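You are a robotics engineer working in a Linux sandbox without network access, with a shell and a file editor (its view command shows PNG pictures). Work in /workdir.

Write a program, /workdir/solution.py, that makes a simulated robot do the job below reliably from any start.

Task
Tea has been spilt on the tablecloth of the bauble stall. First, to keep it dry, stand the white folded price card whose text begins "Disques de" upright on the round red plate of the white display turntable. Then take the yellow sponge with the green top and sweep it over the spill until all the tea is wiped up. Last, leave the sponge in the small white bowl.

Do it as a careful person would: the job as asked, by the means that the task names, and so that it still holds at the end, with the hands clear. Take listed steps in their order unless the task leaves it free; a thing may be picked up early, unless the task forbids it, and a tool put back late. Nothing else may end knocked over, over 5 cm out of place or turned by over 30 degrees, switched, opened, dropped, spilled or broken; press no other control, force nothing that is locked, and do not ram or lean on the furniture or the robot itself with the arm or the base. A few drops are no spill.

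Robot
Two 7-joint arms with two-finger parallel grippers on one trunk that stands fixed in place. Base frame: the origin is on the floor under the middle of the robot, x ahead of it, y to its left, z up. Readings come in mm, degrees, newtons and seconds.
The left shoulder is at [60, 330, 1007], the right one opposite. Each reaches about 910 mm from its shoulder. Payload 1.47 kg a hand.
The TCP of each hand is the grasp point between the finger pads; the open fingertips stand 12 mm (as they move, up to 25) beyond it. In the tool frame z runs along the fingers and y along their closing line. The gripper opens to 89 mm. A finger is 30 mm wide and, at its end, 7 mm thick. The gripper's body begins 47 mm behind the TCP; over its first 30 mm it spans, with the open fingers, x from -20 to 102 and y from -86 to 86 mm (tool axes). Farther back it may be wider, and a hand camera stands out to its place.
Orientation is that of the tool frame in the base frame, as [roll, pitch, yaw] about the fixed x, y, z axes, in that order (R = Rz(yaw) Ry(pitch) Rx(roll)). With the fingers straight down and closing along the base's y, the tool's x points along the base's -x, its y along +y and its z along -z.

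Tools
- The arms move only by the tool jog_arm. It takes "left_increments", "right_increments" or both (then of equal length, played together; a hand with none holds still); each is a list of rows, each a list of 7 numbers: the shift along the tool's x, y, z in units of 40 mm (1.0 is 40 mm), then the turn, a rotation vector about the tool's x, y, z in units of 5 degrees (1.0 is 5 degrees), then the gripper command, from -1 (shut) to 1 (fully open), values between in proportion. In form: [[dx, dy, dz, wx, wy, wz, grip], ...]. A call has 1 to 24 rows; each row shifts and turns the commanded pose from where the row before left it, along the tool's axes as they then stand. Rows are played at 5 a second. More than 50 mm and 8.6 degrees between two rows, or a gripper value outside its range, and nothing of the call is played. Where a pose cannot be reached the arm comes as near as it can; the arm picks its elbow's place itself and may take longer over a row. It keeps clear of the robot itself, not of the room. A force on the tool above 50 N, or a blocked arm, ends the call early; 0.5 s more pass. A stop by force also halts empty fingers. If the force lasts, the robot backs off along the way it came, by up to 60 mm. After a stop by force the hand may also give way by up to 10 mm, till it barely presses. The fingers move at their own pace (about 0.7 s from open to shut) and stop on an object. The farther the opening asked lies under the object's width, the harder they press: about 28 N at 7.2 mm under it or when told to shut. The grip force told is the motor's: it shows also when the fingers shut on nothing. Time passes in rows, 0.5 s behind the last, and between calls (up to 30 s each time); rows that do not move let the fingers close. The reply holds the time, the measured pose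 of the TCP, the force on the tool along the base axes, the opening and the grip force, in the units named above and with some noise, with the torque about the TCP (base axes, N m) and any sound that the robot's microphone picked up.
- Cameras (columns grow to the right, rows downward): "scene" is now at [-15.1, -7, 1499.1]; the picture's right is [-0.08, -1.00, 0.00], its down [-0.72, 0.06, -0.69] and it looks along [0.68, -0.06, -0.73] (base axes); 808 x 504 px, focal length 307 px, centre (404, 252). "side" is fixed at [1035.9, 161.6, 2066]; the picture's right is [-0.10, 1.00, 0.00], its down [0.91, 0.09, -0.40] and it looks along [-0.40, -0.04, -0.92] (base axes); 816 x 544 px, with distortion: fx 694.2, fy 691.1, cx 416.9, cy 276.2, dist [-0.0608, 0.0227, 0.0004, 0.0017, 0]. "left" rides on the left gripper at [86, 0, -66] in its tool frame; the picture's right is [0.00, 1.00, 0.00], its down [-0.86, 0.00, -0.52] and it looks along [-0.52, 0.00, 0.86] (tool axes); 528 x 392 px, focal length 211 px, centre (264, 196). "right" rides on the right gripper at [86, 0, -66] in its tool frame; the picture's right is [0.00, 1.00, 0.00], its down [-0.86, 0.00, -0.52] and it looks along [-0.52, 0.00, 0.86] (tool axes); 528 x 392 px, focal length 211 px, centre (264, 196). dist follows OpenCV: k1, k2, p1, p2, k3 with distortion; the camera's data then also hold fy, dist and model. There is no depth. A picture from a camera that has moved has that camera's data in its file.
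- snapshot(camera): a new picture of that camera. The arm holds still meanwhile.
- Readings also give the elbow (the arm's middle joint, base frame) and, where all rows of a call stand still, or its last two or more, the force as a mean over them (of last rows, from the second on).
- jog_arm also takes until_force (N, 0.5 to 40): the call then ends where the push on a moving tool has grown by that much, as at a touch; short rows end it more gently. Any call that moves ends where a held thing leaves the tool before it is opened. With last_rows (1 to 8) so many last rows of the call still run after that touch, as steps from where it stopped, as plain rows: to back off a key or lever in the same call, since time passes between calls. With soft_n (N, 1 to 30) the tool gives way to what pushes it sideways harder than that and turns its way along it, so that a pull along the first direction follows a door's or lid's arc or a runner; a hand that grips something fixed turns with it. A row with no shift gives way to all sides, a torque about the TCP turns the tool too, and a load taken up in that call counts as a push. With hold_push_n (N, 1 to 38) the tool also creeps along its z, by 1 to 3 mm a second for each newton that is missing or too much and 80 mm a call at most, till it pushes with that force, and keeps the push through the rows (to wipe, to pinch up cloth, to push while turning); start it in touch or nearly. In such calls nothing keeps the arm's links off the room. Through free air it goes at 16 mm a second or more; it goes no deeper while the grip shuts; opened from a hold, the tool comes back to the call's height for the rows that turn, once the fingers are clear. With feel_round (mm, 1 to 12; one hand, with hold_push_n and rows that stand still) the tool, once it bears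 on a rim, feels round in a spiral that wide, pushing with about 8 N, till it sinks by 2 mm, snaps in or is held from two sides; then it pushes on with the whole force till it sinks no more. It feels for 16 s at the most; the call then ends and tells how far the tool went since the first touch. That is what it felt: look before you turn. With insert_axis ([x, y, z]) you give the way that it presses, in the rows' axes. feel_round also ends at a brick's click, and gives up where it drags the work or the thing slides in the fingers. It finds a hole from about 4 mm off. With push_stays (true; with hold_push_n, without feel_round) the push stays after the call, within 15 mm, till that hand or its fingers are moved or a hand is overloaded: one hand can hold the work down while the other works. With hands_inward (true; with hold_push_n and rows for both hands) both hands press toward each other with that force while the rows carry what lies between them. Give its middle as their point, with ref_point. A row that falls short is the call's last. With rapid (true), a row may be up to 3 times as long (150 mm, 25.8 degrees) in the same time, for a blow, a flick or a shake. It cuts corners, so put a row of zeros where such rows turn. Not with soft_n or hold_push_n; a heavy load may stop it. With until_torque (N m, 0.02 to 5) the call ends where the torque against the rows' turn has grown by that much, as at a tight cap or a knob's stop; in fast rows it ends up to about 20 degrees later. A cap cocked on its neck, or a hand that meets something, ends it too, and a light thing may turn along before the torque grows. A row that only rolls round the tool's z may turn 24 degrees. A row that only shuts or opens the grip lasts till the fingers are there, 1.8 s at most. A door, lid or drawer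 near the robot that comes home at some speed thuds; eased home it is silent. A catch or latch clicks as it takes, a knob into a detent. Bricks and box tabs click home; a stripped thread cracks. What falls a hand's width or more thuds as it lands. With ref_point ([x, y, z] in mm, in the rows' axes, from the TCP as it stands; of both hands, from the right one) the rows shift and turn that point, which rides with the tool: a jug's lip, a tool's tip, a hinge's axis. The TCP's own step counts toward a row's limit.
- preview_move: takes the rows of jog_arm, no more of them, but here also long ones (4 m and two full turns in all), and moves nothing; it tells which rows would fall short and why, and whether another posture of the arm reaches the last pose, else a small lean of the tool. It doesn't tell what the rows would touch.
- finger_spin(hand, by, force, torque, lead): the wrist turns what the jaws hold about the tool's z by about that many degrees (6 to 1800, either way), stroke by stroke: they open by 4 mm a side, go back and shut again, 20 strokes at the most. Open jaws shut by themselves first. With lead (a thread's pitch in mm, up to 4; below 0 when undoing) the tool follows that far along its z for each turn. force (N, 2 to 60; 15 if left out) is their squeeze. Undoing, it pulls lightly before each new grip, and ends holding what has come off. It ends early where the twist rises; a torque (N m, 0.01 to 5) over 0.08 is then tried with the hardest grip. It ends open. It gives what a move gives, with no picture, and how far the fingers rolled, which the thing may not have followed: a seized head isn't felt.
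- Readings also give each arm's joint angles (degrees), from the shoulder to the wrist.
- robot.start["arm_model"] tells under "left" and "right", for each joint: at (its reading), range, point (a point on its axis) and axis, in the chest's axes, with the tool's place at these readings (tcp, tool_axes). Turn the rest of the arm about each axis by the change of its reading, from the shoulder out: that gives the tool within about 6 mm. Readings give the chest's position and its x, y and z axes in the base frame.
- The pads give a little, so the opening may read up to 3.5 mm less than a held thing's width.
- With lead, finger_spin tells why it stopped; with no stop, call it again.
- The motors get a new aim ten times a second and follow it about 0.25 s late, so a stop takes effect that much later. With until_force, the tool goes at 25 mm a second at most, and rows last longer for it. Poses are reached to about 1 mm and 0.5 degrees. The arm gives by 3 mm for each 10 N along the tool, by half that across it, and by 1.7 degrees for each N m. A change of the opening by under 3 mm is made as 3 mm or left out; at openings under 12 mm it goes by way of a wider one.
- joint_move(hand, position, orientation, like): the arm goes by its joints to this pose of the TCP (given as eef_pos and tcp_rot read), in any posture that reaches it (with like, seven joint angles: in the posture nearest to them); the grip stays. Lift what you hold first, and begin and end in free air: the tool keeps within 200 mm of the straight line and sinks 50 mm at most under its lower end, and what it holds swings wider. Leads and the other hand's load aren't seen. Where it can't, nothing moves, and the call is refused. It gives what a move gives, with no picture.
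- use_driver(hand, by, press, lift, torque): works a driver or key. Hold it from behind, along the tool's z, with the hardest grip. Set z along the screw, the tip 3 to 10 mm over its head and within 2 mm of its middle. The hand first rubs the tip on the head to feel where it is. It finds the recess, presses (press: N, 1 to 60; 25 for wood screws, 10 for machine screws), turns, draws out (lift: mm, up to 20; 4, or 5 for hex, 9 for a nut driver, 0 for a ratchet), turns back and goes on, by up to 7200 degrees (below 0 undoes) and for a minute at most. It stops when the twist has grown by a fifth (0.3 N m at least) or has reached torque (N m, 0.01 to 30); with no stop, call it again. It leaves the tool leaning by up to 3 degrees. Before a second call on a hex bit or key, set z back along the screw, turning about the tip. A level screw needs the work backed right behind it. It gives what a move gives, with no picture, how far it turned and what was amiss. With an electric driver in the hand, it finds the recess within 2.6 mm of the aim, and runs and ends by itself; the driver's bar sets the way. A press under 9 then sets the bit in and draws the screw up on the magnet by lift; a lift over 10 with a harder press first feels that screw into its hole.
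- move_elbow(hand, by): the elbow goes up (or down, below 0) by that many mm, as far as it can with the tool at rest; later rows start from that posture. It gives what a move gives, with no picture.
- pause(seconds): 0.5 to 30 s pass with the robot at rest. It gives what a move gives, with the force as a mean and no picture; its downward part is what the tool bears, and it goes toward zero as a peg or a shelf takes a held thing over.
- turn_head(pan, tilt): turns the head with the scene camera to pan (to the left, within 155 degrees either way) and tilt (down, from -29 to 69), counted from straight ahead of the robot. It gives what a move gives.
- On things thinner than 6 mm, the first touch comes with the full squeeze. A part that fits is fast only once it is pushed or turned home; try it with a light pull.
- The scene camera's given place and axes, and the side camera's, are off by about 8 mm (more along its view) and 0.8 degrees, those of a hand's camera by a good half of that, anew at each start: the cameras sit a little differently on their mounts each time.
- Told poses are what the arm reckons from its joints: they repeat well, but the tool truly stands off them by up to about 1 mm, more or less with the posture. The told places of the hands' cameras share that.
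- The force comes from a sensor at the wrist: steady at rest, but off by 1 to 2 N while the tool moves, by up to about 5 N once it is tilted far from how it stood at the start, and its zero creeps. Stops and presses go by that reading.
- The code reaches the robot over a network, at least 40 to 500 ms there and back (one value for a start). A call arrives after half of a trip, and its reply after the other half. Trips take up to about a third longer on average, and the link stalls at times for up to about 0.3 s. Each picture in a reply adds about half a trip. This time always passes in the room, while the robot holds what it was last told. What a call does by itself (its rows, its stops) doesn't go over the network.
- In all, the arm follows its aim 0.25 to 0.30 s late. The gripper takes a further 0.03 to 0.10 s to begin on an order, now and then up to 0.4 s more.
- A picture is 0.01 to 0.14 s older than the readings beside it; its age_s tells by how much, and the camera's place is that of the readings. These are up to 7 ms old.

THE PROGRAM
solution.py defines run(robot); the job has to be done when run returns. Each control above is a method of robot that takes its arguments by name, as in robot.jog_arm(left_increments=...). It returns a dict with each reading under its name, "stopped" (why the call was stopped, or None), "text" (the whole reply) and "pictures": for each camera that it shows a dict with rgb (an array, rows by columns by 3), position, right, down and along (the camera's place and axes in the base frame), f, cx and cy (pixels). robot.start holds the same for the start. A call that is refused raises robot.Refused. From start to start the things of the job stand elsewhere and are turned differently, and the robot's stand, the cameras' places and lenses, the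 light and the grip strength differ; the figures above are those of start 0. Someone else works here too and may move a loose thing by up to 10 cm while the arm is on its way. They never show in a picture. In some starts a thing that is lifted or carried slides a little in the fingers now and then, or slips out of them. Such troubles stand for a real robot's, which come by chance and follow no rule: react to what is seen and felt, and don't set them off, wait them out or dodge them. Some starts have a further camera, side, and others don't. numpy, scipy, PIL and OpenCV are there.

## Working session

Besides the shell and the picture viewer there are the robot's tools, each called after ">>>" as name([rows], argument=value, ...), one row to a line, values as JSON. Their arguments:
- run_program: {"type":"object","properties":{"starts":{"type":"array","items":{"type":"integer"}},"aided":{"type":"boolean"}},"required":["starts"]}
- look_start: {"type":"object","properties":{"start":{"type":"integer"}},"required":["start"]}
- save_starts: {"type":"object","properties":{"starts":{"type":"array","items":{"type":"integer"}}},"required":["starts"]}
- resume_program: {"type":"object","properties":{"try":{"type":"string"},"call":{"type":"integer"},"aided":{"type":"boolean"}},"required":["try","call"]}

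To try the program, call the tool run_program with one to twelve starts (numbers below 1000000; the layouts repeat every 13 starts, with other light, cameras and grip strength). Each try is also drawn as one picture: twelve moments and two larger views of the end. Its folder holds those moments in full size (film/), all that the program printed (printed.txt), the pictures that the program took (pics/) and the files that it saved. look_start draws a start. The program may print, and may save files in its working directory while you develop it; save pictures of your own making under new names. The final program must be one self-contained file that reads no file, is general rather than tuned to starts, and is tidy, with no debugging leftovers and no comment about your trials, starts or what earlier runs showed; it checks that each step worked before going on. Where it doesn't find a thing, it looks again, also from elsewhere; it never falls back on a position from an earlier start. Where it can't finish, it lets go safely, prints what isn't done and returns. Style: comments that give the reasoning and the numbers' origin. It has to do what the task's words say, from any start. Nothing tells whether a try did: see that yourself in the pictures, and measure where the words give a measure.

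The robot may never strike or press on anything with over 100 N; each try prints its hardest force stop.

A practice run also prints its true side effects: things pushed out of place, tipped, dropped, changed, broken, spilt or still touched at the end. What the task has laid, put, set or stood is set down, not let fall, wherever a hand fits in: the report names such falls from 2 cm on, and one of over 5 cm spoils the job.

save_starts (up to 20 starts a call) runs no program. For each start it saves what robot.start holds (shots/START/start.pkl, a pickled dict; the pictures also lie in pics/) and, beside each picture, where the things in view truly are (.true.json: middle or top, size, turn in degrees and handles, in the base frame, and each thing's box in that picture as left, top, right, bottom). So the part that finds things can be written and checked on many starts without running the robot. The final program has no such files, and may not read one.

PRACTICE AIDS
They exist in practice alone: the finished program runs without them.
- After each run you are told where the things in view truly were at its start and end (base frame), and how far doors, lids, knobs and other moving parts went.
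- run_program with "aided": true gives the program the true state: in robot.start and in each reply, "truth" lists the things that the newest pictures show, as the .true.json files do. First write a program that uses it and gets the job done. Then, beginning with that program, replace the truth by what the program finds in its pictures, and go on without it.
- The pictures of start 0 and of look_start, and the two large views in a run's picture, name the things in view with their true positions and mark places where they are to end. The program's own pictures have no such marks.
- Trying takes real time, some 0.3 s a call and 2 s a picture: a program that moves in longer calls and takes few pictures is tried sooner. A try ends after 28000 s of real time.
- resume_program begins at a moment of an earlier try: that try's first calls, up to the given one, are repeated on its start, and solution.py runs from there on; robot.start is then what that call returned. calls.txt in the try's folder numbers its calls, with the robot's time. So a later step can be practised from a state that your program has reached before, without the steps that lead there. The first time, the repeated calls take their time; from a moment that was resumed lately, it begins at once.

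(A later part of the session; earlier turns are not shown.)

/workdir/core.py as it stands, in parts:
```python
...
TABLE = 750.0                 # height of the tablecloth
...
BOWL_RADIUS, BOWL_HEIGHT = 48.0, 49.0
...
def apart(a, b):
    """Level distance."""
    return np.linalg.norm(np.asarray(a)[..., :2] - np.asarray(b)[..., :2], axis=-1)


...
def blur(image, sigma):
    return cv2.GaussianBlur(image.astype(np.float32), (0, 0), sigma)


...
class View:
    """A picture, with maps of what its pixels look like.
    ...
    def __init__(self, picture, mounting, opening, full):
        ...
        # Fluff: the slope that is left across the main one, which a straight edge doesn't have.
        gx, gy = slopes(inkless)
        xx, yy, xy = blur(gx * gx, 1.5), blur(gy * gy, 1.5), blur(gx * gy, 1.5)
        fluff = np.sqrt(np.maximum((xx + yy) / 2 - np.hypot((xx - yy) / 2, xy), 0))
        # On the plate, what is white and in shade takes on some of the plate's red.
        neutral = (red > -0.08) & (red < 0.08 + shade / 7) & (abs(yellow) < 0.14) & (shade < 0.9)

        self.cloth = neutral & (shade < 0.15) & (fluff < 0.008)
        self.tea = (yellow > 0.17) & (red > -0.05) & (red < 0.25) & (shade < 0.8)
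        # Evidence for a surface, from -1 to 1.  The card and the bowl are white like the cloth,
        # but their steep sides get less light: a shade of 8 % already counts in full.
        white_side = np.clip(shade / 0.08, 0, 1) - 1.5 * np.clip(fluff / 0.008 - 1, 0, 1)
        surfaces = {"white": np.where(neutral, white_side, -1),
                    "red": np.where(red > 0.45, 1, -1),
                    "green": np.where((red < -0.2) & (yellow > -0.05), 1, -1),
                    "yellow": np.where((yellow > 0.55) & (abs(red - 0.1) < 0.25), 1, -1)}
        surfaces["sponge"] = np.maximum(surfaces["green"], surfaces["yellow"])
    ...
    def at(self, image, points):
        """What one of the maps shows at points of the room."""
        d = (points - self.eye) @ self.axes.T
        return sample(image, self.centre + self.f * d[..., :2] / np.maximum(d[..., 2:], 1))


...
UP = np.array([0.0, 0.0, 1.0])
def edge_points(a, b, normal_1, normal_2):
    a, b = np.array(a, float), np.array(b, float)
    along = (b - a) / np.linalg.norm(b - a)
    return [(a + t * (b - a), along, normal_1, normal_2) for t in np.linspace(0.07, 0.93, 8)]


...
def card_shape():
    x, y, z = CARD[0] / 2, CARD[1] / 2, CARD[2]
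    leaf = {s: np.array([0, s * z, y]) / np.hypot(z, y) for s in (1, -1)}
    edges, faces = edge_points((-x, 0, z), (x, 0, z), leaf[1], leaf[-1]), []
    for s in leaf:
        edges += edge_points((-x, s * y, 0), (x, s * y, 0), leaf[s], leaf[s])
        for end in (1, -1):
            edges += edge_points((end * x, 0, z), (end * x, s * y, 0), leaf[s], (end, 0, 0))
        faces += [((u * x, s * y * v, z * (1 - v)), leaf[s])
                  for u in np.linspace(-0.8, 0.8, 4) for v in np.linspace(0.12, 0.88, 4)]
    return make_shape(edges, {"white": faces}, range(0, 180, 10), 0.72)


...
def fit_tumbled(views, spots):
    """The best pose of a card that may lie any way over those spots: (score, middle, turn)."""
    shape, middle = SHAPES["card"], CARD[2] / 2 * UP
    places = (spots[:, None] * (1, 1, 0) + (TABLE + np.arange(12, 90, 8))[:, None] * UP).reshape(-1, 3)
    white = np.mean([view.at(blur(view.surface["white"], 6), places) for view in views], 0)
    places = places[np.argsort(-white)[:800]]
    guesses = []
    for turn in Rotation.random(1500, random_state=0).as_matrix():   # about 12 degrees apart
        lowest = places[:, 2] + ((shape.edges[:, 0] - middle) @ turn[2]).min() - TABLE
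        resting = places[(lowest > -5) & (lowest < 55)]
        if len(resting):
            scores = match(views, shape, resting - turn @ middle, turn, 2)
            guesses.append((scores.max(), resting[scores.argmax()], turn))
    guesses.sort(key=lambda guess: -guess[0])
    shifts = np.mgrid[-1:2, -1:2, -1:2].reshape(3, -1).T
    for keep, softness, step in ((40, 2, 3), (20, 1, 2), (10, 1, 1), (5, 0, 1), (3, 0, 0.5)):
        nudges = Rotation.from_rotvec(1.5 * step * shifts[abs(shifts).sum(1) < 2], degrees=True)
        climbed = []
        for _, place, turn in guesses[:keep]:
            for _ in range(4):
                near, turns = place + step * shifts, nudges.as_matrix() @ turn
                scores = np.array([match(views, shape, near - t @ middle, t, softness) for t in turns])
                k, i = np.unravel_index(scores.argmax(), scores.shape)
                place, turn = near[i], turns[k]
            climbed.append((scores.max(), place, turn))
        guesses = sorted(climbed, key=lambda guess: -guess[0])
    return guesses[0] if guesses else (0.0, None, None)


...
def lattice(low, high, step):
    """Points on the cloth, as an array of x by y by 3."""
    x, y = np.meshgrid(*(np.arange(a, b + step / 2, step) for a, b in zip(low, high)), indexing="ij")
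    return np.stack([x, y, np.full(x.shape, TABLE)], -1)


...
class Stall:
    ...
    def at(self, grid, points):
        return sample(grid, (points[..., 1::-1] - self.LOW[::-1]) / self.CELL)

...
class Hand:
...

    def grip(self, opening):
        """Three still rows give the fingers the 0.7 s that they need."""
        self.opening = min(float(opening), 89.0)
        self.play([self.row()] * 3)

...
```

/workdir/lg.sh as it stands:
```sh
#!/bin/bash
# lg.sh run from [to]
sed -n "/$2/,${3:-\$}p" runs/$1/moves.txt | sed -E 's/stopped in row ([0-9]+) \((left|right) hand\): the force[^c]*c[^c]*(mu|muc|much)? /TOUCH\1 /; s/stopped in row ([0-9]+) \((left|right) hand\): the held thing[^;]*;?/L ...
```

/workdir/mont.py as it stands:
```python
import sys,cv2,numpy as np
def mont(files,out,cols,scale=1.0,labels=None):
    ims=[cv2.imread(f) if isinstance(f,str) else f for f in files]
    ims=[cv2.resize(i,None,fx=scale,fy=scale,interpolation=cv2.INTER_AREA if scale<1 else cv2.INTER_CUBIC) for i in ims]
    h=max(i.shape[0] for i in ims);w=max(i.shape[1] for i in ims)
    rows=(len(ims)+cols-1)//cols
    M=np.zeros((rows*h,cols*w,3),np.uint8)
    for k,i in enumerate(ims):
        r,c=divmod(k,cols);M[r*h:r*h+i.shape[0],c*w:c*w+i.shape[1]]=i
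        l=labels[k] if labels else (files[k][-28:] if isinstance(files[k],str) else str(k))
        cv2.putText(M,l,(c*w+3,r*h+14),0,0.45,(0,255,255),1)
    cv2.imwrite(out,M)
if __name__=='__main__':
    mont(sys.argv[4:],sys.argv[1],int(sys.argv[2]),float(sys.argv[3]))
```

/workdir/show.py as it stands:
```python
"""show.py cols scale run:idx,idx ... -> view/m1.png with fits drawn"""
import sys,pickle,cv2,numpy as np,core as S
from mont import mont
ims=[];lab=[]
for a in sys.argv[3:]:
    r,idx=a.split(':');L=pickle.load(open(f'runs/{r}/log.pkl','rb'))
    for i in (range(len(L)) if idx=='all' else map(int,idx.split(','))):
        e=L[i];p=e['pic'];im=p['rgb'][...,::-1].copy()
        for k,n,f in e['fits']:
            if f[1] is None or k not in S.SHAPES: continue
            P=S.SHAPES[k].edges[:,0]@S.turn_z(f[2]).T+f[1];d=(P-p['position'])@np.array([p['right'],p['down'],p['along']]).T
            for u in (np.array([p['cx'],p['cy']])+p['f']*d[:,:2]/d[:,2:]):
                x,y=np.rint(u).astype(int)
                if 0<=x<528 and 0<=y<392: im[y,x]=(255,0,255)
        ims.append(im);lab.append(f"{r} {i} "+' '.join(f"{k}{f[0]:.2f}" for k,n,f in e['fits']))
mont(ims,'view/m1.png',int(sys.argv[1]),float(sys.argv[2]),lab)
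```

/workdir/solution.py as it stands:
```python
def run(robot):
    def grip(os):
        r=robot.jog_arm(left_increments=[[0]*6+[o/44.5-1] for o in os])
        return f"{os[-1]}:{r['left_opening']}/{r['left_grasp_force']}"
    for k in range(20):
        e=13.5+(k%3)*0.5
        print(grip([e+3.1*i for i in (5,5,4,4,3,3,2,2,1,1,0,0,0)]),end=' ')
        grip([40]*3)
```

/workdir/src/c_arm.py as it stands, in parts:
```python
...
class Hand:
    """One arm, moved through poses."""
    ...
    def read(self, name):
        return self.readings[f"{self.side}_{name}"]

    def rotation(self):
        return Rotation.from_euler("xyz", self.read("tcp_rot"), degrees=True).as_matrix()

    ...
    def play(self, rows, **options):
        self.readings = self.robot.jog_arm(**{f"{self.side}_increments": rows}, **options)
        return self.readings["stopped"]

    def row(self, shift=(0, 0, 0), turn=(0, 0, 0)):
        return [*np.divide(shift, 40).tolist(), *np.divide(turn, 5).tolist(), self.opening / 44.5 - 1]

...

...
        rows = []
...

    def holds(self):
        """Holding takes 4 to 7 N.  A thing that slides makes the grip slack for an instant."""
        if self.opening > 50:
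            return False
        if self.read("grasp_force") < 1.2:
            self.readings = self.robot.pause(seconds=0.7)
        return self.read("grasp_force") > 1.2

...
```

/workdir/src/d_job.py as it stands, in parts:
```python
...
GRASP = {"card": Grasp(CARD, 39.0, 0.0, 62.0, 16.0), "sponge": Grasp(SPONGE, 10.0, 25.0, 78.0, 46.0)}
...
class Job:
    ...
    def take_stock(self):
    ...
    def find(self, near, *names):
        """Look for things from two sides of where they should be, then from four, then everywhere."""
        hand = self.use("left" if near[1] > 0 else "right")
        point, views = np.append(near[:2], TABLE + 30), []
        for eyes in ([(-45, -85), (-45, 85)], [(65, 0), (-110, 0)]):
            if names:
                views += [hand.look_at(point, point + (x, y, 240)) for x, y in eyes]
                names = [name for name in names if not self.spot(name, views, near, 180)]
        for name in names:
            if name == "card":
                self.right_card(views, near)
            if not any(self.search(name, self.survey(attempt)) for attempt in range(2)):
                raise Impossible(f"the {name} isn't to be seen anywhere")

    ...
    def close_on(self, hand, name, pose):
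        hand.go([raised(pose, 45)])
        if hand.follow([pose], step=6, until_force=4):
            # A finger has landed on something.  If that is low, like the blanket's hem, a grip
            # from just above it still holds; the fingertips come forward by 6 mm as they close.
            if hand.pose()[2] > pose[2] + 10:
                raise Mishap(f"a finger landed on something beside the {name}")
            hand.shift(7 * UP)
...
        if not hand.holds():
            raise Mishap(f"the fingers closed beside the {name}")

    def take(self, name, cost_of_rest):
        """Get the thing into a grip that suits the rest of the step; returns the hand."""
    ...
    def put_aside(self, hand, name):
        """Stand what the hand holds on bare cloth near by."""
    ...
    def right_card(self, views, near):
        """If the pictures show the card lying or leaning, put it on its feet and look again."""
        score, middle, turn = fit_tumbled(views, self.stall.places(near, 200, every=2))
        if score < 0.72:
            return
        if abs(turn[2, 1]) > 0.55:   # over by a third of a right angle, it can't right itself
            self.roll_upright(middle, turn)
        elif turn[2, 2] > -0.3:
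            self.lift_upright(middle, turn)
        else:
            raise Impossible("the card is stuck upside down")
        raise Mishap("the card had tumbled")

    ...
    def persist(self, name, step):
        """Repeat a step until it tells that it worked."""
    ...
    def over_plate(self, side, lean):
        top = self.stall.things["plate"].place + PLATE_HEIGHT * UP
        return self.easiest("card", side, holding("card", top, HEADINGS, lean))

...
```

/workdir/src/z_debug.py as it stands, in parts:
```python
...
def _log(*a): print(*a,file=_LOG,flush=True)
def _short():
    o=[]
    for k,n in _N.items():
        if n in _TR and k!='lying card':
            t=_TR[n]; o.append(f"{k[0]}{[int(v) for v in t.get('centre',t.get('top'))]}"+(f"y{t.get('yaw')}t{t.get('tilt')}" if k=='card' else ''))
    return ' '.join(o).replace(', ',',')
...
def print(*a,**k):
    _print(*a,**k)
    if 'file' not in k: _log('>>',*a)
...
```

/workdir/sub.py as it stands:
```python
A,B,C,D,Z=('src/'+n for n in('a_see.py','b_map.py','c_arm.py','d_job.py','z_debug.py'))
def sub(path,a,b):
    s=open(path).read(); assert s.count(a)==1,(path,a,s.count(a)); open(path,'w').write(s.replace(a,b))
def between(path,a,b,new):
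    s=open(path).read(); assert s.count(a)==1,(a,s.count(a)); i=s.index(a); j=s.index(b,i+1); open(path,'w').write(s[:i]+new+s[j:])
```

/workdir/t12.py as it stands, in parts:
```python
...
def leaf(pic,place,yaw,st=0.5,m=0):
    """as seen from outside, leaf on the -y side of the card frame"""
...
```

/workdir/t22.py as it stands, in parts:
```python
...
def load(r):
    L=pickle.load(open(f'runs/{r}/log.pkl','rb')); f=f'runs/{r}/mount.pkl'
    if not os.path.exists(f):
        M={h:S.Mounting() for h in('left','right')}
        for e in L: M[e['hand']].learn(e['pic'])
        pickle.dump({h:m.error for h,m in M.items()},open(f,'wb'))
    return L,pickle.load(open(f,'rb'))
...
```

```bash
cd /workdir && python3 - <<'EOF'
from sub import *
between(C,'    def grip(self, opening):','    def holds(self):','''    def grip(self, opening, steps=0):
        """Three still rows give the fingers the 0.7 s that they need.  At their own pace they
        strike hard enough to crease a card, so its last stretch is made in their smallest steps."""
        rows = []
        for left in range(steps, -1, -1):
            self.opening = min(opening + 3.1 * left, 89.0)
            rows += [self.row()] * 2
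        self.play(rows + [self.row()])

''')
sub(D,'''        if name == "card":
            hand.grip(30)   # the last stretch is then slow enough not to strike it
        hand.grip(GRASP[name].shut)
''','''        hand.grip(GRASP[name].shut, steps=5 if name == "card" else 0)
''')
EOF
sed -n 255,290p src/d_job.py; ./lg.sh 022_start18 '^45 ' | grep -v mounting | cut -c1-170
```

```text
    def take(self, name, cost_of_rest):
        """Get the thing into a grip that suits the rest of the step; returns the hand."""
        for _ in range(10):
            holder = self.holder()
            side, pose, stop = self.plan(name, cost_of_rest, holder)
            hand = holder or self.grasp(name, side, pose)
            if hand and stop is None:
                return hand
            if hand:
                self.carry(hand, name, stop)
                self.set_down(hand, name, stop)
        raise Mishap(f"the {name} could not be taken")

    def lengthwise(self, hand, feet, tilts, last):
        """Headings that keep the card's fold along its way, as far as the arm allows, and end
        with the last one if that is given.  A card that slips out while it goes sideways is
        thrown over by its speed and by the finger behind it; one that goes lengthwise stands."""
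        run = np.gradient(feet, axis=0)[:, :2]
        across = run @ toward(HEADINGS + 90)[:, :2].T
        poses = holding("card", feet[:, None] + 45 * UP, HEADINGS, hand.level, tilts[:, None])
        costs = np.minimum(self.effort("card", hand.side, poses), 100) + (across / 3) ** 2
        # The cheapest sequence of headings, found point by point; 10 degrees of turning cost 1.
        turning = abs(HEADINGS[:, None] - HEADINGS) / 10
        total, before = abs(HEADINGS - hand.pose()[3]) / 10, []
        for cost in costs:
            before.append((total + turning).argmin(1))
            total = (total + turning).min(1) + cost
        chosen = [(total if last is None else total + abs(HEADINGS - wrap(last)) / 10).argmin()]
        for choice in before[:0:-1]:
            chosen.insert(0, choice[chosen[0]])
        headings = HEADINGS[chosen]
        headings[:4] = hand.pose()[3]
        if last is not None:
            headings[-4:] = wrap(last)
        return ndimage.uniform_filter1d(headings, 7, mode="nearest")

45 snap right pic 15 c[617,-298,787]y-56.0t0 s[594,-43,766] b[580,106,774]
   fit card 2 0.83 [ 617.5 -299.   750. ] 123.8 err [ 0.5 -1. ] -0.2 0.4s
   words 0.82
   words 0.27
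   plan card right [ 618. -299.  817.  -56.   40.] None
46 t91.7 r 1  [621,-241,915] [179,0,3] [0,-0,-0] 62.0 0.0 q [-16,24,30,97,-13,62,14]  
47 t94.7 r 12  [618,-299,872] [179,-40,-56] [0,-0,0] 62.0 0.1 q [2,18,12,116,-61,49,114]  
48 snap right pic 16 c[617,-298,787]y-56.0t0 s[594,-43,766] b[580,106,774]
   fit card 1 0.68 [ 617.  -299.5  750. ] 124.0 err [ 0.  -1] 0.0 0.1s
49 t96.1 r 1  [617,-298,861] [180,-40,-55] [0,-0,0] 62.0 0.1 q [2,19,12,117,-62,47,115]  
50 t98.5 r 8 {4} [616,-299,816] [179,-40,-55] [0,-0,-0] 62.0 0.1 q [3,24,10,117,-67,45,121]  
51 t100.1 r 3  [616,-299,816] [179,-40,-55] [0,-0,-0] 30.0 0.1 q [3,24,10,117,-67,45,121]  
52 t101.5 r 3  [616,-299,816] [179,-40,-55] [0,-0,-0] 18.5 5.1 q [3,24,10,117,-67,45,121]  c[616,-299,788]y-56.0t0 s[594,-43,766] b[580,106,774]
53 t102.5 r 2  [616,-299,832] [179,-40,-55] [-0,-0,-0] 18.5 4.7 q [3,22,11,117,-66,46,119]  c[616,-299,803]y-56.0t0 s[594,-43,766] b[580,106,774]
54 t103.8 r 24  [598,-266,832] [180,-39,-50] [-0,-0,-0] 16.0 0.0 q [5,20,12,121,-67,44,120] LEFT4 the comma c[609,-285,787]y-60.0t0 s[594,-43,766] b[580,106,774]
>> Looking again: LEFT4 the commanded pose is now the meas
55 pause {'seconds': 0.5}
56 pause {'seconds': 0.7}
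57 t107.7 r 3  [598,-266,833] [-179,-39,-50] [0,-0,-0] 61.6 0.1 q [5,20,12,121,-67,44,120]  
58 t109.3 r 5  [597,-266,914] [-179,-39,-51] [0,-0,-0] 61.6 0.1 q [4,10,14,120,-57,49,108]  
59 t111.8 r 9  [517,-355,917] [179,-32,6] [-0,-0,-0] 61.6 0.0 q [27,-14,-33,153,-3,6,-10]  
60 snap right pic 17 c[609,-285,787]y-60.0t0 s[594,-43,766] b[580,106,774]
61 t113.8 r 5  [509,-186,921] [-179,-28,6] [0,-0,-0] 61.6 0.1 q [18,-9,0,146,-18,16,27]  
62 snap right pic 18 c[609,-285,787]y-60.0t0 s[594,-43,766] b[580,106,774]
   fit card 2 0.73 [ 609.5 -285.   750. ] 120.0 err [0.5 0. ] 0.0 0.5s
   plan card right [ 610. -285.  817.  -60.   40.] None
63 t118.0 r 11  [610,-284,872] [-179,-40,-60] [0,-0,0] 61.6 0.0 q [10,18,7,115,-57,51,116]  
64 snap right pic 19 c[609,-285,787]y-60.0t0 s[594,-43,766] b[580,106,774]
   fit card 1 0.74 [ 610.  -285.5  750. ] 120.0 err [ 1.  -0] 0.0 0.1s
65 t119.4 r 1  [610,-286,862] [179,-40,-59] [0,-0,-0] 61.6 0.1 q [10,20,6,115,-57,50,117]  
66 t121.8 r 8 {4} [609,-285,816] [179,-40,-59] [0,-0,-0] 61.6 0.2 q [11,25,5,115,-62,47,122]  
67 t123.4 r 3  [609,-285,816] [180,-39,-59] [0,-0,-0] 29.6 0.0 q [10,25,5,115,-61,47,122]  
68 t124.8 r 3  [609,-285,816] [180,-39,-59] [0,-0,-0] 18.5 5.9 q [10,25,5,115,-61,47,122]  c[610,-284,788]y-60.0t0 s[594,-43,766] b[580,106,774]
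69 t125.9 r 2  [609,-284,833] [-179,-39,-59] [-0,-0,-0] 18.5 4.9 q [10,23,5,115,-60,48,120]  c[610,-284,804]y-60.0t0 s[594,-43,766] b[580,106,774]
70 t127.6 r 24  [594,-250,841] [179,-40,-25] [-0,-0,-0] 15.6 0.1 q [7,14,3,129,-84,24,113] LEFT6 the comma c[595,-254,787]y-39.0t0 s[594,-43,766] b[580,106,774]
>> Looking again: LEFT6 the commanded pose is now the meas
71 pause {'seconds': 0.5}
72 pause {'seconds': 0.7}
73 t131.5 r 3  [594,-250,841] [179,-40,-25] [-0,-0,-0] 62.4 0.1 q [7,14,3,129,-84,24,113]  
74 t132.9 r 4  [594,-250,914] [179,-40,-25] [0,-0,-0] 62.4 0.0 q [6,4,5,131,-66,26,94]  
75 t134.5 r 5  [513,-338,917] [-179,-33,8] [0,-0,-0] 62.4 0.2 q [33,-16,-39,155,-14,5,-2]  
76 snap right pic 20 c[595,-254,787]y-39.0t0 s[594,-43,766] b[580,106,774]
77 t136.6 r 5  [504,-172,922] [179,-27,8] [0,-0,-0] 62.4 0.0 q [28,-9,-9,145,-21,18,29]  
78 snap right pic 21 c[595,-254,787]y-39.0t0 s[594,-43,766] b[580,106,774]
   fit card 2 0.85 [ 595.5 -254.   750. ] 140.8 err [0.5 0. ] -0.2 0.5s
   plan card left [ 596. -254.  817.  -39.   35.] None
79 t139.1 r 3  [504,-172,1030] [-180,-27,8] [0,-0,-0] 62.4 0.1 q [30,-19,-8,135,-14,37,23]  
80 t141.8 r 10  [411,-531,1029] [-179,-0,-19] [0,-0,-0] 62.4 0.2 q [15,-19,-39,121,-12,73,0]  
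81 t143.0 joint_move right [-5, -15, -22, 121, -5, 73, -4] None
82 t148.8 l 22  [594,-253,872] [179,-35,-39] [-0,-0,0] 62.0 0.0 q [38,51,13,71,-30,25,29]  
83 snap left pic 22 c[595,-254,787]y-39.0t0 s[594,-43,766] b[580,106,774]
   fit card 1 0.68 [ 594. -254.  750.] 140.0 err [-1.  0.] -1.0 0.1s
84 t150.9 l 1  [594,-254,861] [179,-35,-40] [-0,0,-0] 62.0 0.1 q [38,52,13,71,-31,24,28]  
85 t153.3 l 8 {4} [593,-254,817] [-179,-35,-40] [-0,0,-0] 62.0 0.1 q [40,56,10,70,-32,20,30]  
86 t154.9 l 3  [593,-254,817] [-179,-35,-40] [-0,0,-0] 30.0 0.0 q [40,56,10,70,-32,20,30]  
87 t156.3 l 3  [593,-254,817] [-179,-35,-40] [-0,0,0] 18.5 5.9 q [40,56,10,70,-32,20,30]  c[594,-254,788]y-39.0t0 s[594,-43,766] b[580,106,774]
88 t157.5 l 2  [593,-253,844] [-179,-35,-40] [0,0,-0] 18.5 4.7 q [39,53,11,71,-31,22,29]  c[594,-254,814]y-39.0t0 s[594,-43,766] b[580,106,774]
89 t162.9 l 24  [678,153,832] [179,-35,-78] [0,-0,0] 18.5 5.1 q [-39,57,60,97,-20,38,-62]  c[678,154,802]y-77.0t0 s[594,-43,766] b[580,106,774]
90 t165.1 l 9  [581,287,878] [-179,-35,-40] [-0,-0,-0] 16.0 0.1 q [-78,29,76,138,-13,9,-37] LEFT9 the comman c[674,215,787]y-108.0t90 s[594,-43,766] b[580,106,774]
>> Looking again: LEFT9 the commanded pose is now the measu
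91 pause {'seconds': 0.5}
92 pause {'seconds': 0.7}
93 t169.0 l 3  [580,287,878] [-179,-35,-40] [-0,0,-0] 62.0 0.0 q [-78,29,76,138,-13,9,-37]  
94 t170.0 l 2  [580,287,915] [-179,-35,-40] [-0,0,-0] 62.0 0.1 q [-87,28,87,137,-11,15,-36]  
95 t171.8 l 6  [492,206,920] [179,-29,-4] [0,-0,0] 62.0 0.0 q [-141,15,155,150,-36,17,41]  
96 snap left pic 23 c[674,215,787]y-127.0t90 s[594,-43,766] b[580,106,774]
97 t173.7 l 5  [498,375,919] [179,-32,-4] [0,-0,0] 62.0 0.1 q [-138,24,124,153,-40,12,15]  
98 snap left pic 24 c[674,215,787]y-127.0t90 s[594,-43,766] b[580,106,774]
   fit card 2 0.50 [633.5 175.5 750. ] 67.0 err [-40.5 -39] 14.0 0.4s
99 t176.7 l 4  [565,296,946] [-179,-4,-4] [-0,-0,0] 62.0 0.1 q [-111,-11,112,115,13,55,-10]  
100 snap left pic 25 c[674,215,787]y-127.0t90 s[594,-43,766] b[580,106,774]
101 t180.2 l 9  [453,312,916] [-179,-34,-54] [-0,0,-0] 62.0 0.1 q [-121,52,107,153,-31,33,-41]  
102 snap left pic 26 c[674,215,787]y-127.0t90 s[594,-43,766] b[580,106,774]
   fit card 4 0.51 [639. 170. 750.] 73.0 err [-35. -45.] 20.0 1.0s
   tumbled 0.7 [571.  114.5 790. ] [0.22 0.97 0.13] c[674,215,787]y-127.0t90 s[594,-43,766] b[580,106,774]
103 t200.8 l 3  [453,313,1030] [179,-34,-54] [-0,0,-0] 62.0 0.0 q [-123,56,124,142,-23,52,-37]  
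104 t203.8 l 12  [410,530,1029] [179,0,19] [0,0,-0] 62.0 0.1 q [-149,25,129,120,-19,76,7]  
105 t208.2 joint_move left [-4, -15, -22, 121, -6, 73, -4] None
106 t210.8 l 10  [489,167,988] [179,-31,-20] [0,0,-0] 62.0 0.1 q [18,-21,2,147,1,22,0]  
107 snap left pic 27 c[674,215,787]y-127.0t90 s[594,-43,766] b[580,106,774]
108 t213.2 l 7  [485,411,990] [-179,-31,10] [-0,0,-0] 62.0 0.1 q [-4,-27,-6,151,-6,24,4]  
109 snap left pic 28 c[674,215,787]y-127.0t90 s[594,-43,766] b[580,106,774]
110 t214.4 l 1  [485,410,1031] [-179,-31,10] [-0,-0,0] 62.0 0.0 q [-4,-30,-6,146,-6,31,4]  
111 t216.1 l 5  [409,530,1029] [179,0,19] [-0,-0,-0] 62.0 0.1 q [-9,-15,-17,121,-4,72,-5]  
112 t216.9 joint_move left [-6, -15, -21, 121, -5, 73, -4] None
113 t220.5 r 11  [494,-109,989] [-179,-31,27] [0,-0,-0] 62.4 0.0 q [22,-15,4,142,3,21,-2]  
114 snap right pic 29 c[674,215,787]y-127.0t90 s[594,-43,766] b[580,106,774]
115 t223.7 r 6  [482,-337,989] [-179,-31,-1] [0,-0,-0] 62.4 0.0 q [2,-29,-3,153,-3,24,2]  
116 snap right pic 30 c[674,215,787]y-127.0t90 s[594,-43,766] b[580,106,774]
   fit card 4 0.48 [650.  159.5 750. ] 45.5 err [-24.  -55] -7.5 4.0s
117 t228.8 r 2  [483,-336,1030] [-179,-31,-1] [-0,-0,-0] 62.4 0.1 q [2,-32,-3,148,-3,32,2]  
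118 t230.7 r 6  [409,-530,1031] [179,0,-20] [-0,-0,-0] 62.4 0.0 q [-9,-15,-18,121,-5,73,-5]  
119 t231.5 joint_move right [-5, -15, -21, 121, -5, 73, -4] None
120 t234.1 l 10  [547,167,1048] [-179,-31,-18] [-0,0,-0] 62.0 0.0 q [15,-14,3,130,0,32,0]  
121 snap left pic 31 c[674,215,787]y-127.0t90 s[594,-43,766] b[580,106,774]
122 t236.7 l 7  [543,410,1047] [179,-31,9] [0,-0,-0] 62.0 0.0 q [1,-18,-10,134,-5,33,4]  
123 snap left pic 32 c[674,215,787]y-127.0t90 s[594,-43,766] b[580,106,774]
124 t238.0 l 1  [543,410,1030] [-179,-31,9] [0,-0,0] 62.0 0.2 q [1,-17,-10,136,-6,29,4]  
125 t239.6 l 5  [410,530,1030] [179,0,20] [-0,0,-0] 62.0 0.0 q [-6,-15,-20,121,-5,73,-4]  
126 t240.5 joint_move left [-6, -15, -20, 121, -5, 73, -4] None
127 t243.5 r 12  [549,-108,1047] [-180,-31,24] [0,-0,-0] 62.4 0.1 q [18,-9,6,126,1,32,-1]  
128 snap right pic 33 c[674,215,787]y-127.0t90 s[594,-43,766] b[580,106,774]
129 t246.0 r 6  [541,-339,1049] [-179,-31,-0] [0,-0,-0] 62.4 0.1 q [4,-20,-4,136,-2,33,1]  
130 snap right pic 34 c[674,215,787]y-127.0t90 s[594,-43,766] b[580,106,774]
   fit card 4 0.65 [ 850.5 -585.   750. ] 98.5 err [ 176.5 -800. ] 45.5 5.6s
   fit card 4 0.54 [506.5 105.5 750. ] 90.8 err [-167.5 -109] 37.8 5.4s
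131 t257.8 r 1  [541,-338,1029] [179,-31,-0] [-0,-0,-0] 62.4 0.1 q [3,-19,-4,138,-2,29,1]  
132 t259.6 r 6  [409,-530,1030] [179,-0,-20] [0,-0,-0] 62.4 0.3 q [-8,-15,-18,122,-5,72,-4]  
133 t260.4 joint_move right [-5, -15, -21, 121, -6, 73, -4] None
134 t264.2 l 16  [386,149,871] [179,-27,-76] [-0,-0,-0] 62.0 0.0 q [55,-21,-35,158,25,25,-77]  
135 snap left pic 35 c[674,215,787]y-127.0t90 s[594,-43,766] b[580,106,774]
136 t265.8 l 2  [385,148,914] [-179,-27,-76] [-0,-0,0] 62.0 0.0 q [48,-27,-28,156,17,33,-69]  
137 t268.3 l 9  [539,145,903] [-179,0,-26] [-0,0,-0] 62.0 0.0 q [36,12,-16,112,4,55,-8]  
138 snap left pic 36 c[674,215,787]y-127.0t90 s[594,-43,766] b[580,106,774]
   fit card 2 0.41 [584.5  19.5 750. ] 3.8 err [ -89.5 -195] -49.2 0.3s
   fit card 4 0.48 [729.  713.5 750. ] 56.2 err [ 55.  498] 3.2 5.5s
>> Stopped: the card isn't to be seen anywhere. Not done: stand the card on the turntable; wipe up the tea; leave the sponge in the bowl; see that the card still stands.
139 pause {'seconds': 0.5}
140 t276.6 l 3  [539,145,903] [-179,0,-26] [-0,0,-0] 62.0 0.1 q [36,12,-16,112,4,55,-8]  
141 t277.4 l 1  [539,145,915] [-179,0,-26] [0,0,-0] 62.0 0.1 q [36,11,-16,111,3,57,-8]  
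```

```bash
cd /workdir && export OMP_NUM_THREADS=1 OPENBLAS_NUM_THREADS=1; python3 show.py 3 1 022_start18:23,24,25,26,27,31 && cat t22.py
```

```text
import pickle,time,os,numpy as np,core as S
np.set_printoptions(precision=2,suppress=True,linewidth=150)
def load(r):
    L=pickle.load(open(f'runs/{r}/log.pkl','rb')); f=f'runs/{r}/mount.pkl'
    if not os.path.exists(f):
        M={h:S.Mounting() for h in('left','right')}
        for e in L: M[e['hand']].learn(e['pic'])
        pickle.dump({h:m.error for h,m in M.items()},open(f,'wb'))
    return L,pickle.load(open(f,'rb'))
if __name__=='__main__':
  for r,sets in(('020_start18',[(20,21),(20,21,22,23)]),('017_start18',[(11,12,13,14)]),('017_start19',[(19,20),(19,20,21,22)]),('017_start20',[(15,16),(15,16,17,18)]),('017_start22',[(8,9),(8,9,10,11)])):
    L,M=load(r); print(r,M)
    for pr in sets:
        V=[S.View(L[i]['pic'],M[L[i]['hand']],62,False) for i in pr]; t=L[pr[1]]['truth']['christmas disc price card']
        c=np.array(t['centre']); P=S.lattice(c[:2]-130,c[:2]+170,8).reshape(-1,3); t0=time.time()
        s,m,R=S.fit_tumbled(V,P)
        print('  ',len(V),c,t['yaw'],t['tilt'],f'{s:.2f}',m,np.degrees(np.arctan2(R[1,0],R[0,0])).round(),np.degrees(np.arccos(R[2,2])).round(),R[2],round(time.time()-t0,1))
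```

View /workdir/view/m1.png

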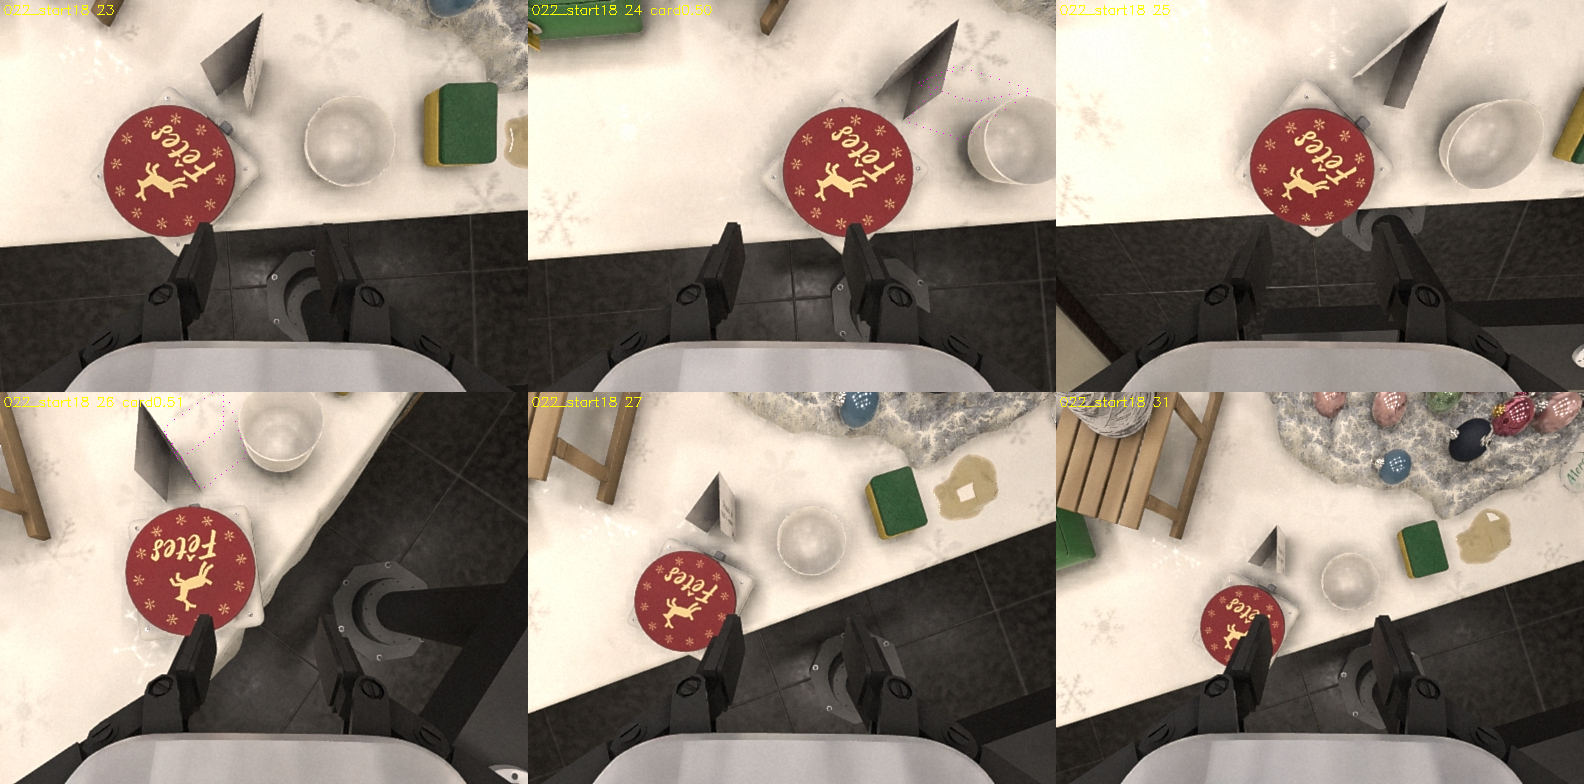

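```bash
cd /workdir && export OMP_NUM_THREADS=1 OPENBLAS_NUM_THREADS=1; cat build.sh; ./build.sh; cat > t24.py <<'EOF'
from t22 import *
from mont import mont
import cv2
L,M=load('022_start18')
V=[S.View(L[i]['pic'],L[i]['mount'],62,False) for i in (23,24,25,26)]
ims=[]
for v in V:
    ims.append(cv2.cvtColor(np.uint8((v.surface['white']+1)*127),cv2.COLOR_GRAY2BGR))
for v in V:
    ims.append(cv2.cvtColor(np.uint8(np.clip(np.linalg.norm(v.edges[0],axis=2),0,1)*255),cv2.COLOR_GRAY2BGR))
mont(ims,'view/m1.png',4,0.75,['']*8)
c=np.array([674,215,787.]); P=S.lattice(c[:2]-30,c[:2]+30,8).reshape(-1,3)
s,m,R=S.fit_tumbled(V,P); print(s,m,R)
EOF
python3 t24.py
```

```text
#!/bin/bash
cd /workdir; cat src/a_see.py src/b_map.py src/c_arm.py src/d_job.py > core.py
if [ "$1" = final ]; then cp core.py solution.py; else cat core.py src/z_debug.py $@ > solution.py; fi
python3 -m py_compile solution.py
0.8899470345109329 [677.5 213.5 783.5] [[ 0.02  0.6   0.8 ]
 [ 0.03  0.8  -0.6 ]
 [-1.    0.03  0.  ]]
```

View /workdir/view/m1.png

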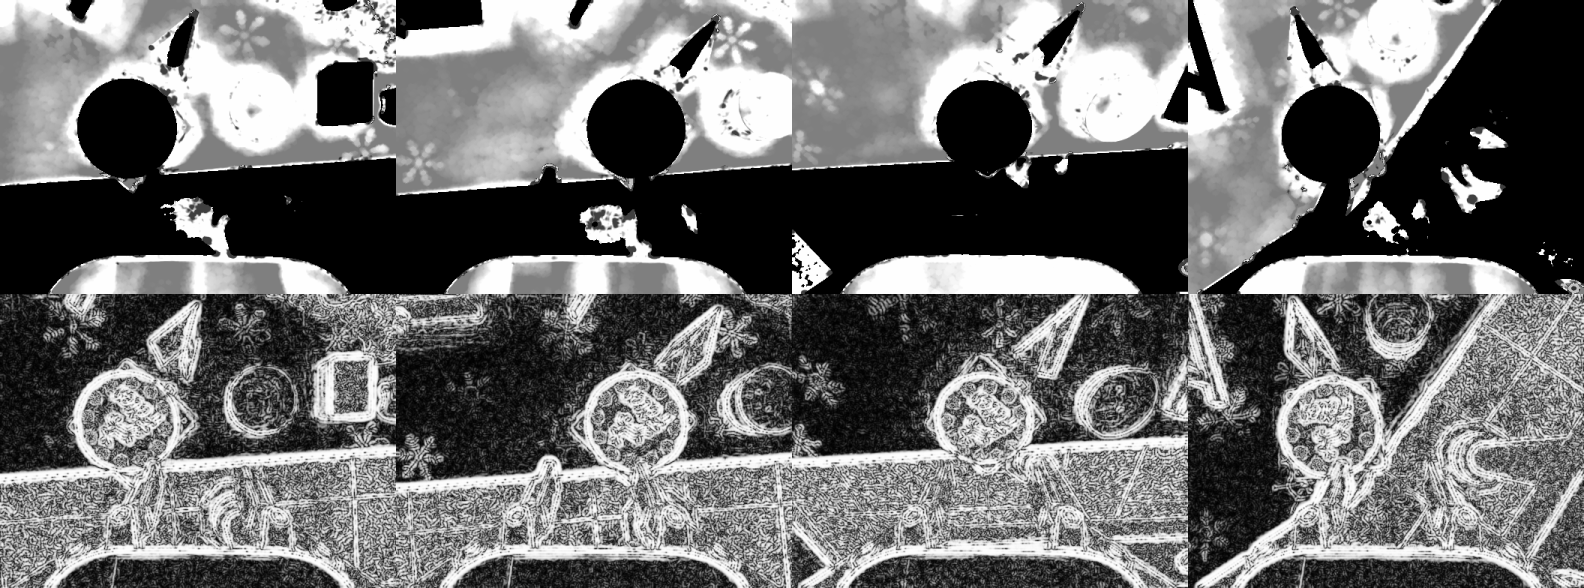

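```bash
cd /workdir && export OMP_NUM_THREADS=1 OPENBLAS_NUM_THREADS=1; python3 - <<'EOF'
from sub import *
sub(A,'''        self.tea = (yellow''','''        self.deep_shade = (shade > 0.6) & (abs(red) < 0.2) & (abs(yellow) < 0.25) & (fluff < 0.03)
        self.tea = (yellow''')
between(A,'''    places = (spots[:, None] * (1, 1, 0)''','''    guesses = []''','''    places = (spots[:, None] + np.arange(12, 90, 8)[:, None] * UP).reshape(-1, 3)
    # Its middle lies behind a white leaf in every picture, or in the dark between the leaves.
    white = [view.at(blur(np.where(view.deep_shade, 1, view.surface["white"]), 6), places)
             for view in views]
    places = places[np.argsort(-np.mean(white, 0))[:1200]]
''')
sub(A,'''        edges += edge_points((-x, s * y, 0), (x, s * y, 0), leaf[s], leaf[s])''','''        edges += edge_points((-x, s * y, 0), (x, s * y, 0), leaf[s], -UP)''')
sub(D,'''        score, middle, turn = fit_tumbled(views, self.stall.places(near, 200, every=2))
''','''        spots = self.stall.places(near, 220, every=2)
        spots[apart(spots, self.stall.things["bowl"].place) < BOWL_RADIUS, 2] += BOWL_HEIGHT - 15
        score, middle, turn = fit_tumbled(views, spots)
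''')
EOF
./build.sh; cat > t25.py <<'EOF'
from t22 import *
import sys
from multiprocessing import Pool
def one(a):
    r,pr=a
    L,M=load(r)
    V=[S.View(L[i]['pic'],L[i].get('mount',M[L[i]['hand']]),62,False) for i in pr]; T=L[pr[1]]['truth']; t=T['christmas disc price card']
    c=np.array(t['centre']); P=S.lattice(c[:2]-280,c[:2]+280,10).reshape(-1,3); t0=time.time()
    near=V[0].eye[:2]+(45,85); P=P[(S.apart(P,near)<220)&(P[:,0]>490)]
    P[S.apart(P,T['turntable']['top'])<72.5,2]+=46; P[S.apart(P,T['weighing bowl']['centre'])<48,2]+=34
    s,m,R=S.fit_tumbled(V,P)
    return f"{r} {len(V)} {c} {t['yaw']} {t['tilt']} {s:.2f} {m} {np.degrees(np.arccos(R[2,2])).round()} {R[2]} {round(time.time()-t0,1)}"
if __name__=='__main__':
    for l in Pool(4).map(one,[('022_start18',(23,24,25,26)),('020_start18',(20,21,22,23)),('017_start18',(11,12,13,14)),('017_start19',(19,20,21,22)),('017_start20',(15,16,17,18)),('017_start22',(8,9,10,11))]): print(l)
EOF
nproc; python3 t25.py
```

```text
1
022_start18 4 [674. 215. 787.] -127.0 90 0.88 [674.5 213.5 783. ] 91.0 [-1.   -0.   -0.02] 69.2
020_start18 4 [653. -66. 810.] 78.0 19 0.85 [654.5 -65.5 806. ] 19.0 [-0.04  0.32  0.95] 64.8
017_start18 4 [578. 297. 833.] -12.0 0 0.94 [577.5 298.  834. ] 2.0 [ 0.03 -0.    1.  ] 67.5
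017_start19 4 [581. 373. 762.] -173.0 109 0.94 [582.  372.5 762.5] 108.0 [-0.01 -0.95 -0.31] 58.9
017_start20 4 [653. 171. 762.] -10.0 109 0.86 [653.  170.5 763. ] 108.0 [ 0.   -0.95 -0.31] 34.8
017_start22 4 [597. 211. 762.] -19.0 109 0.99 [598.5 211.5 763. ] 108.0 [-0.   -0.95 -0.3 ] 28.2
```

```bash
cd /workdir && sed -n 290,325p src/d_job.py
```

```text
    def carry(self, hand, name, goal, any_heading=False):
        """Bring what the hand holds to a goal's place and attitude, just clear of what is there."""
        start = hand.pose()
        here, there = (foot_of(name, pose, hand.level) for pose in (start, goal))

        def attitudes(feet):   # heading and tilt, changing evenly on the way
            gone = apart(feet, here) / (apart(feet, here) + apart(feet, there) + 1e-6)
            return (start[3] + gone * (wrap(goal[3]) - start[3]),
                    start[4] + gone * (goal[4] - start[4]) - hand.level)

        headings, tilts = attitudes(self.stall.points)
        toll = strain(hand.side, holding(name, self.stall.points + 50 * UP, headings, hand.level, tilts))
        feet = self.stall.way(name, here, there, np.minimum(toll, 200))
        headings, tilts = attitudes(feet)
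        headings[-1], tilts[-1] = goal[3], goal[4] - hand.level
        if name == "card":
            headings = self.lengthwise(hand, feet, tilts, None if any_heading else goal[3])
        # Up and down on ramps of 45 degrees; the hand, too, has to clear things.
        heights = self.stall.clearance(name, feet, headings)
        heights[0] = max(heights[0], here[2])
        feet[:, 2] = (heights - apart(feet[:, None], feet)).max(1)
        poses = holding(name, feet, headings, hand.level, tilts)
        for _ in range(3):
            poses[:, 2] += clash(self.stall, self.stall.heights(name), poses, hand.opening)
        hand.go(poses[:1], step=15)
        hand.go(poses, step=30, sideways=7 if name == "card" else 25)
        if not hand.holds():
            raise Mishap(f"the {name} slipped out of the fingers")

    def peek(self, hand, point, ahead):
        """A picture of a spot by the hand that holds the sponge.  The sponge hides the lower half
        of it, so the hand stops short of the spot and leans until its camera looks down."""
        feet = point - ahead * toward(HEADINGS)
        feet[:, 2] = self.stall.clearance("sponge", feet, HEADINGS)
        poses = holding("sponge", feet, HEADINGS, hand.level, max(38 - hand.level, 0))
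```

```bash
cd /workdir && cat > exp_drop.py <<'EOF'

_DROP={'n':0,'r':None,'job':None}
_play=Hand.play
def _pl(s,rows,**o):
    if _DROP['r'] and s.opening==16 and not o and len(rows)>2 and s.read('grasp_force')>1.2 and any(abs(r[0])+abs(r[1])>0.1 for r in rows):
        p=np.array(s.read('eef_pos')); R=s.rotation(); c=_DROP['job'].stall.things['plate'].place; d0=apart(p,c)
        for i,r in enumerate(rows):
            p=p+R@(40*np.array(r[:3])); R=R@Rotation.from_rotvec(5*np.array(r[3:6]),degrees=True).as_matrix()
            if apart(p,c)<_DROP['r']<d0:
                rows=[list(r) for r in rows[:i+3]]
                for r in rows[i:i+2]: r[6]=30/44.5-1
                _play(s,rows); _log('>> DROP at',p.round(),'r',round(_DROP['r']),_short()); _DROP['r']=None; _DROP['n']+=1
                return 'injected drop'
    return _play(s,rows,**o)
Hand.play=_pl
def _exp(robot):
    job=Job(robot); _DROP['job']=job; job.take_stock()
    rng=np.random.default_rng(int(robot.start['left_eef_pos'][0]))
    try:
        for k in range(5):
            _DROP['r']=rng.uniform(55,105)
            job.persist('card',job.stand_card)
            _log('>> STANDS',_short())
            if k<4:
                def away():
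                    if job.stall.things['card'].place[2]==TABLE: return True
                    hand=job.take('card',lambda side,lean:job.over_plate(side,lean)[0]); job.put_aside(hand,'card'); return True
                _DROP['r']=None; job.persist('card',away)
    except (Impossible,Mishap) as e: print('Stopped',e)
_run=_exp
EOF
./build.sh exp_drop.py
```

```text
(no output)
```

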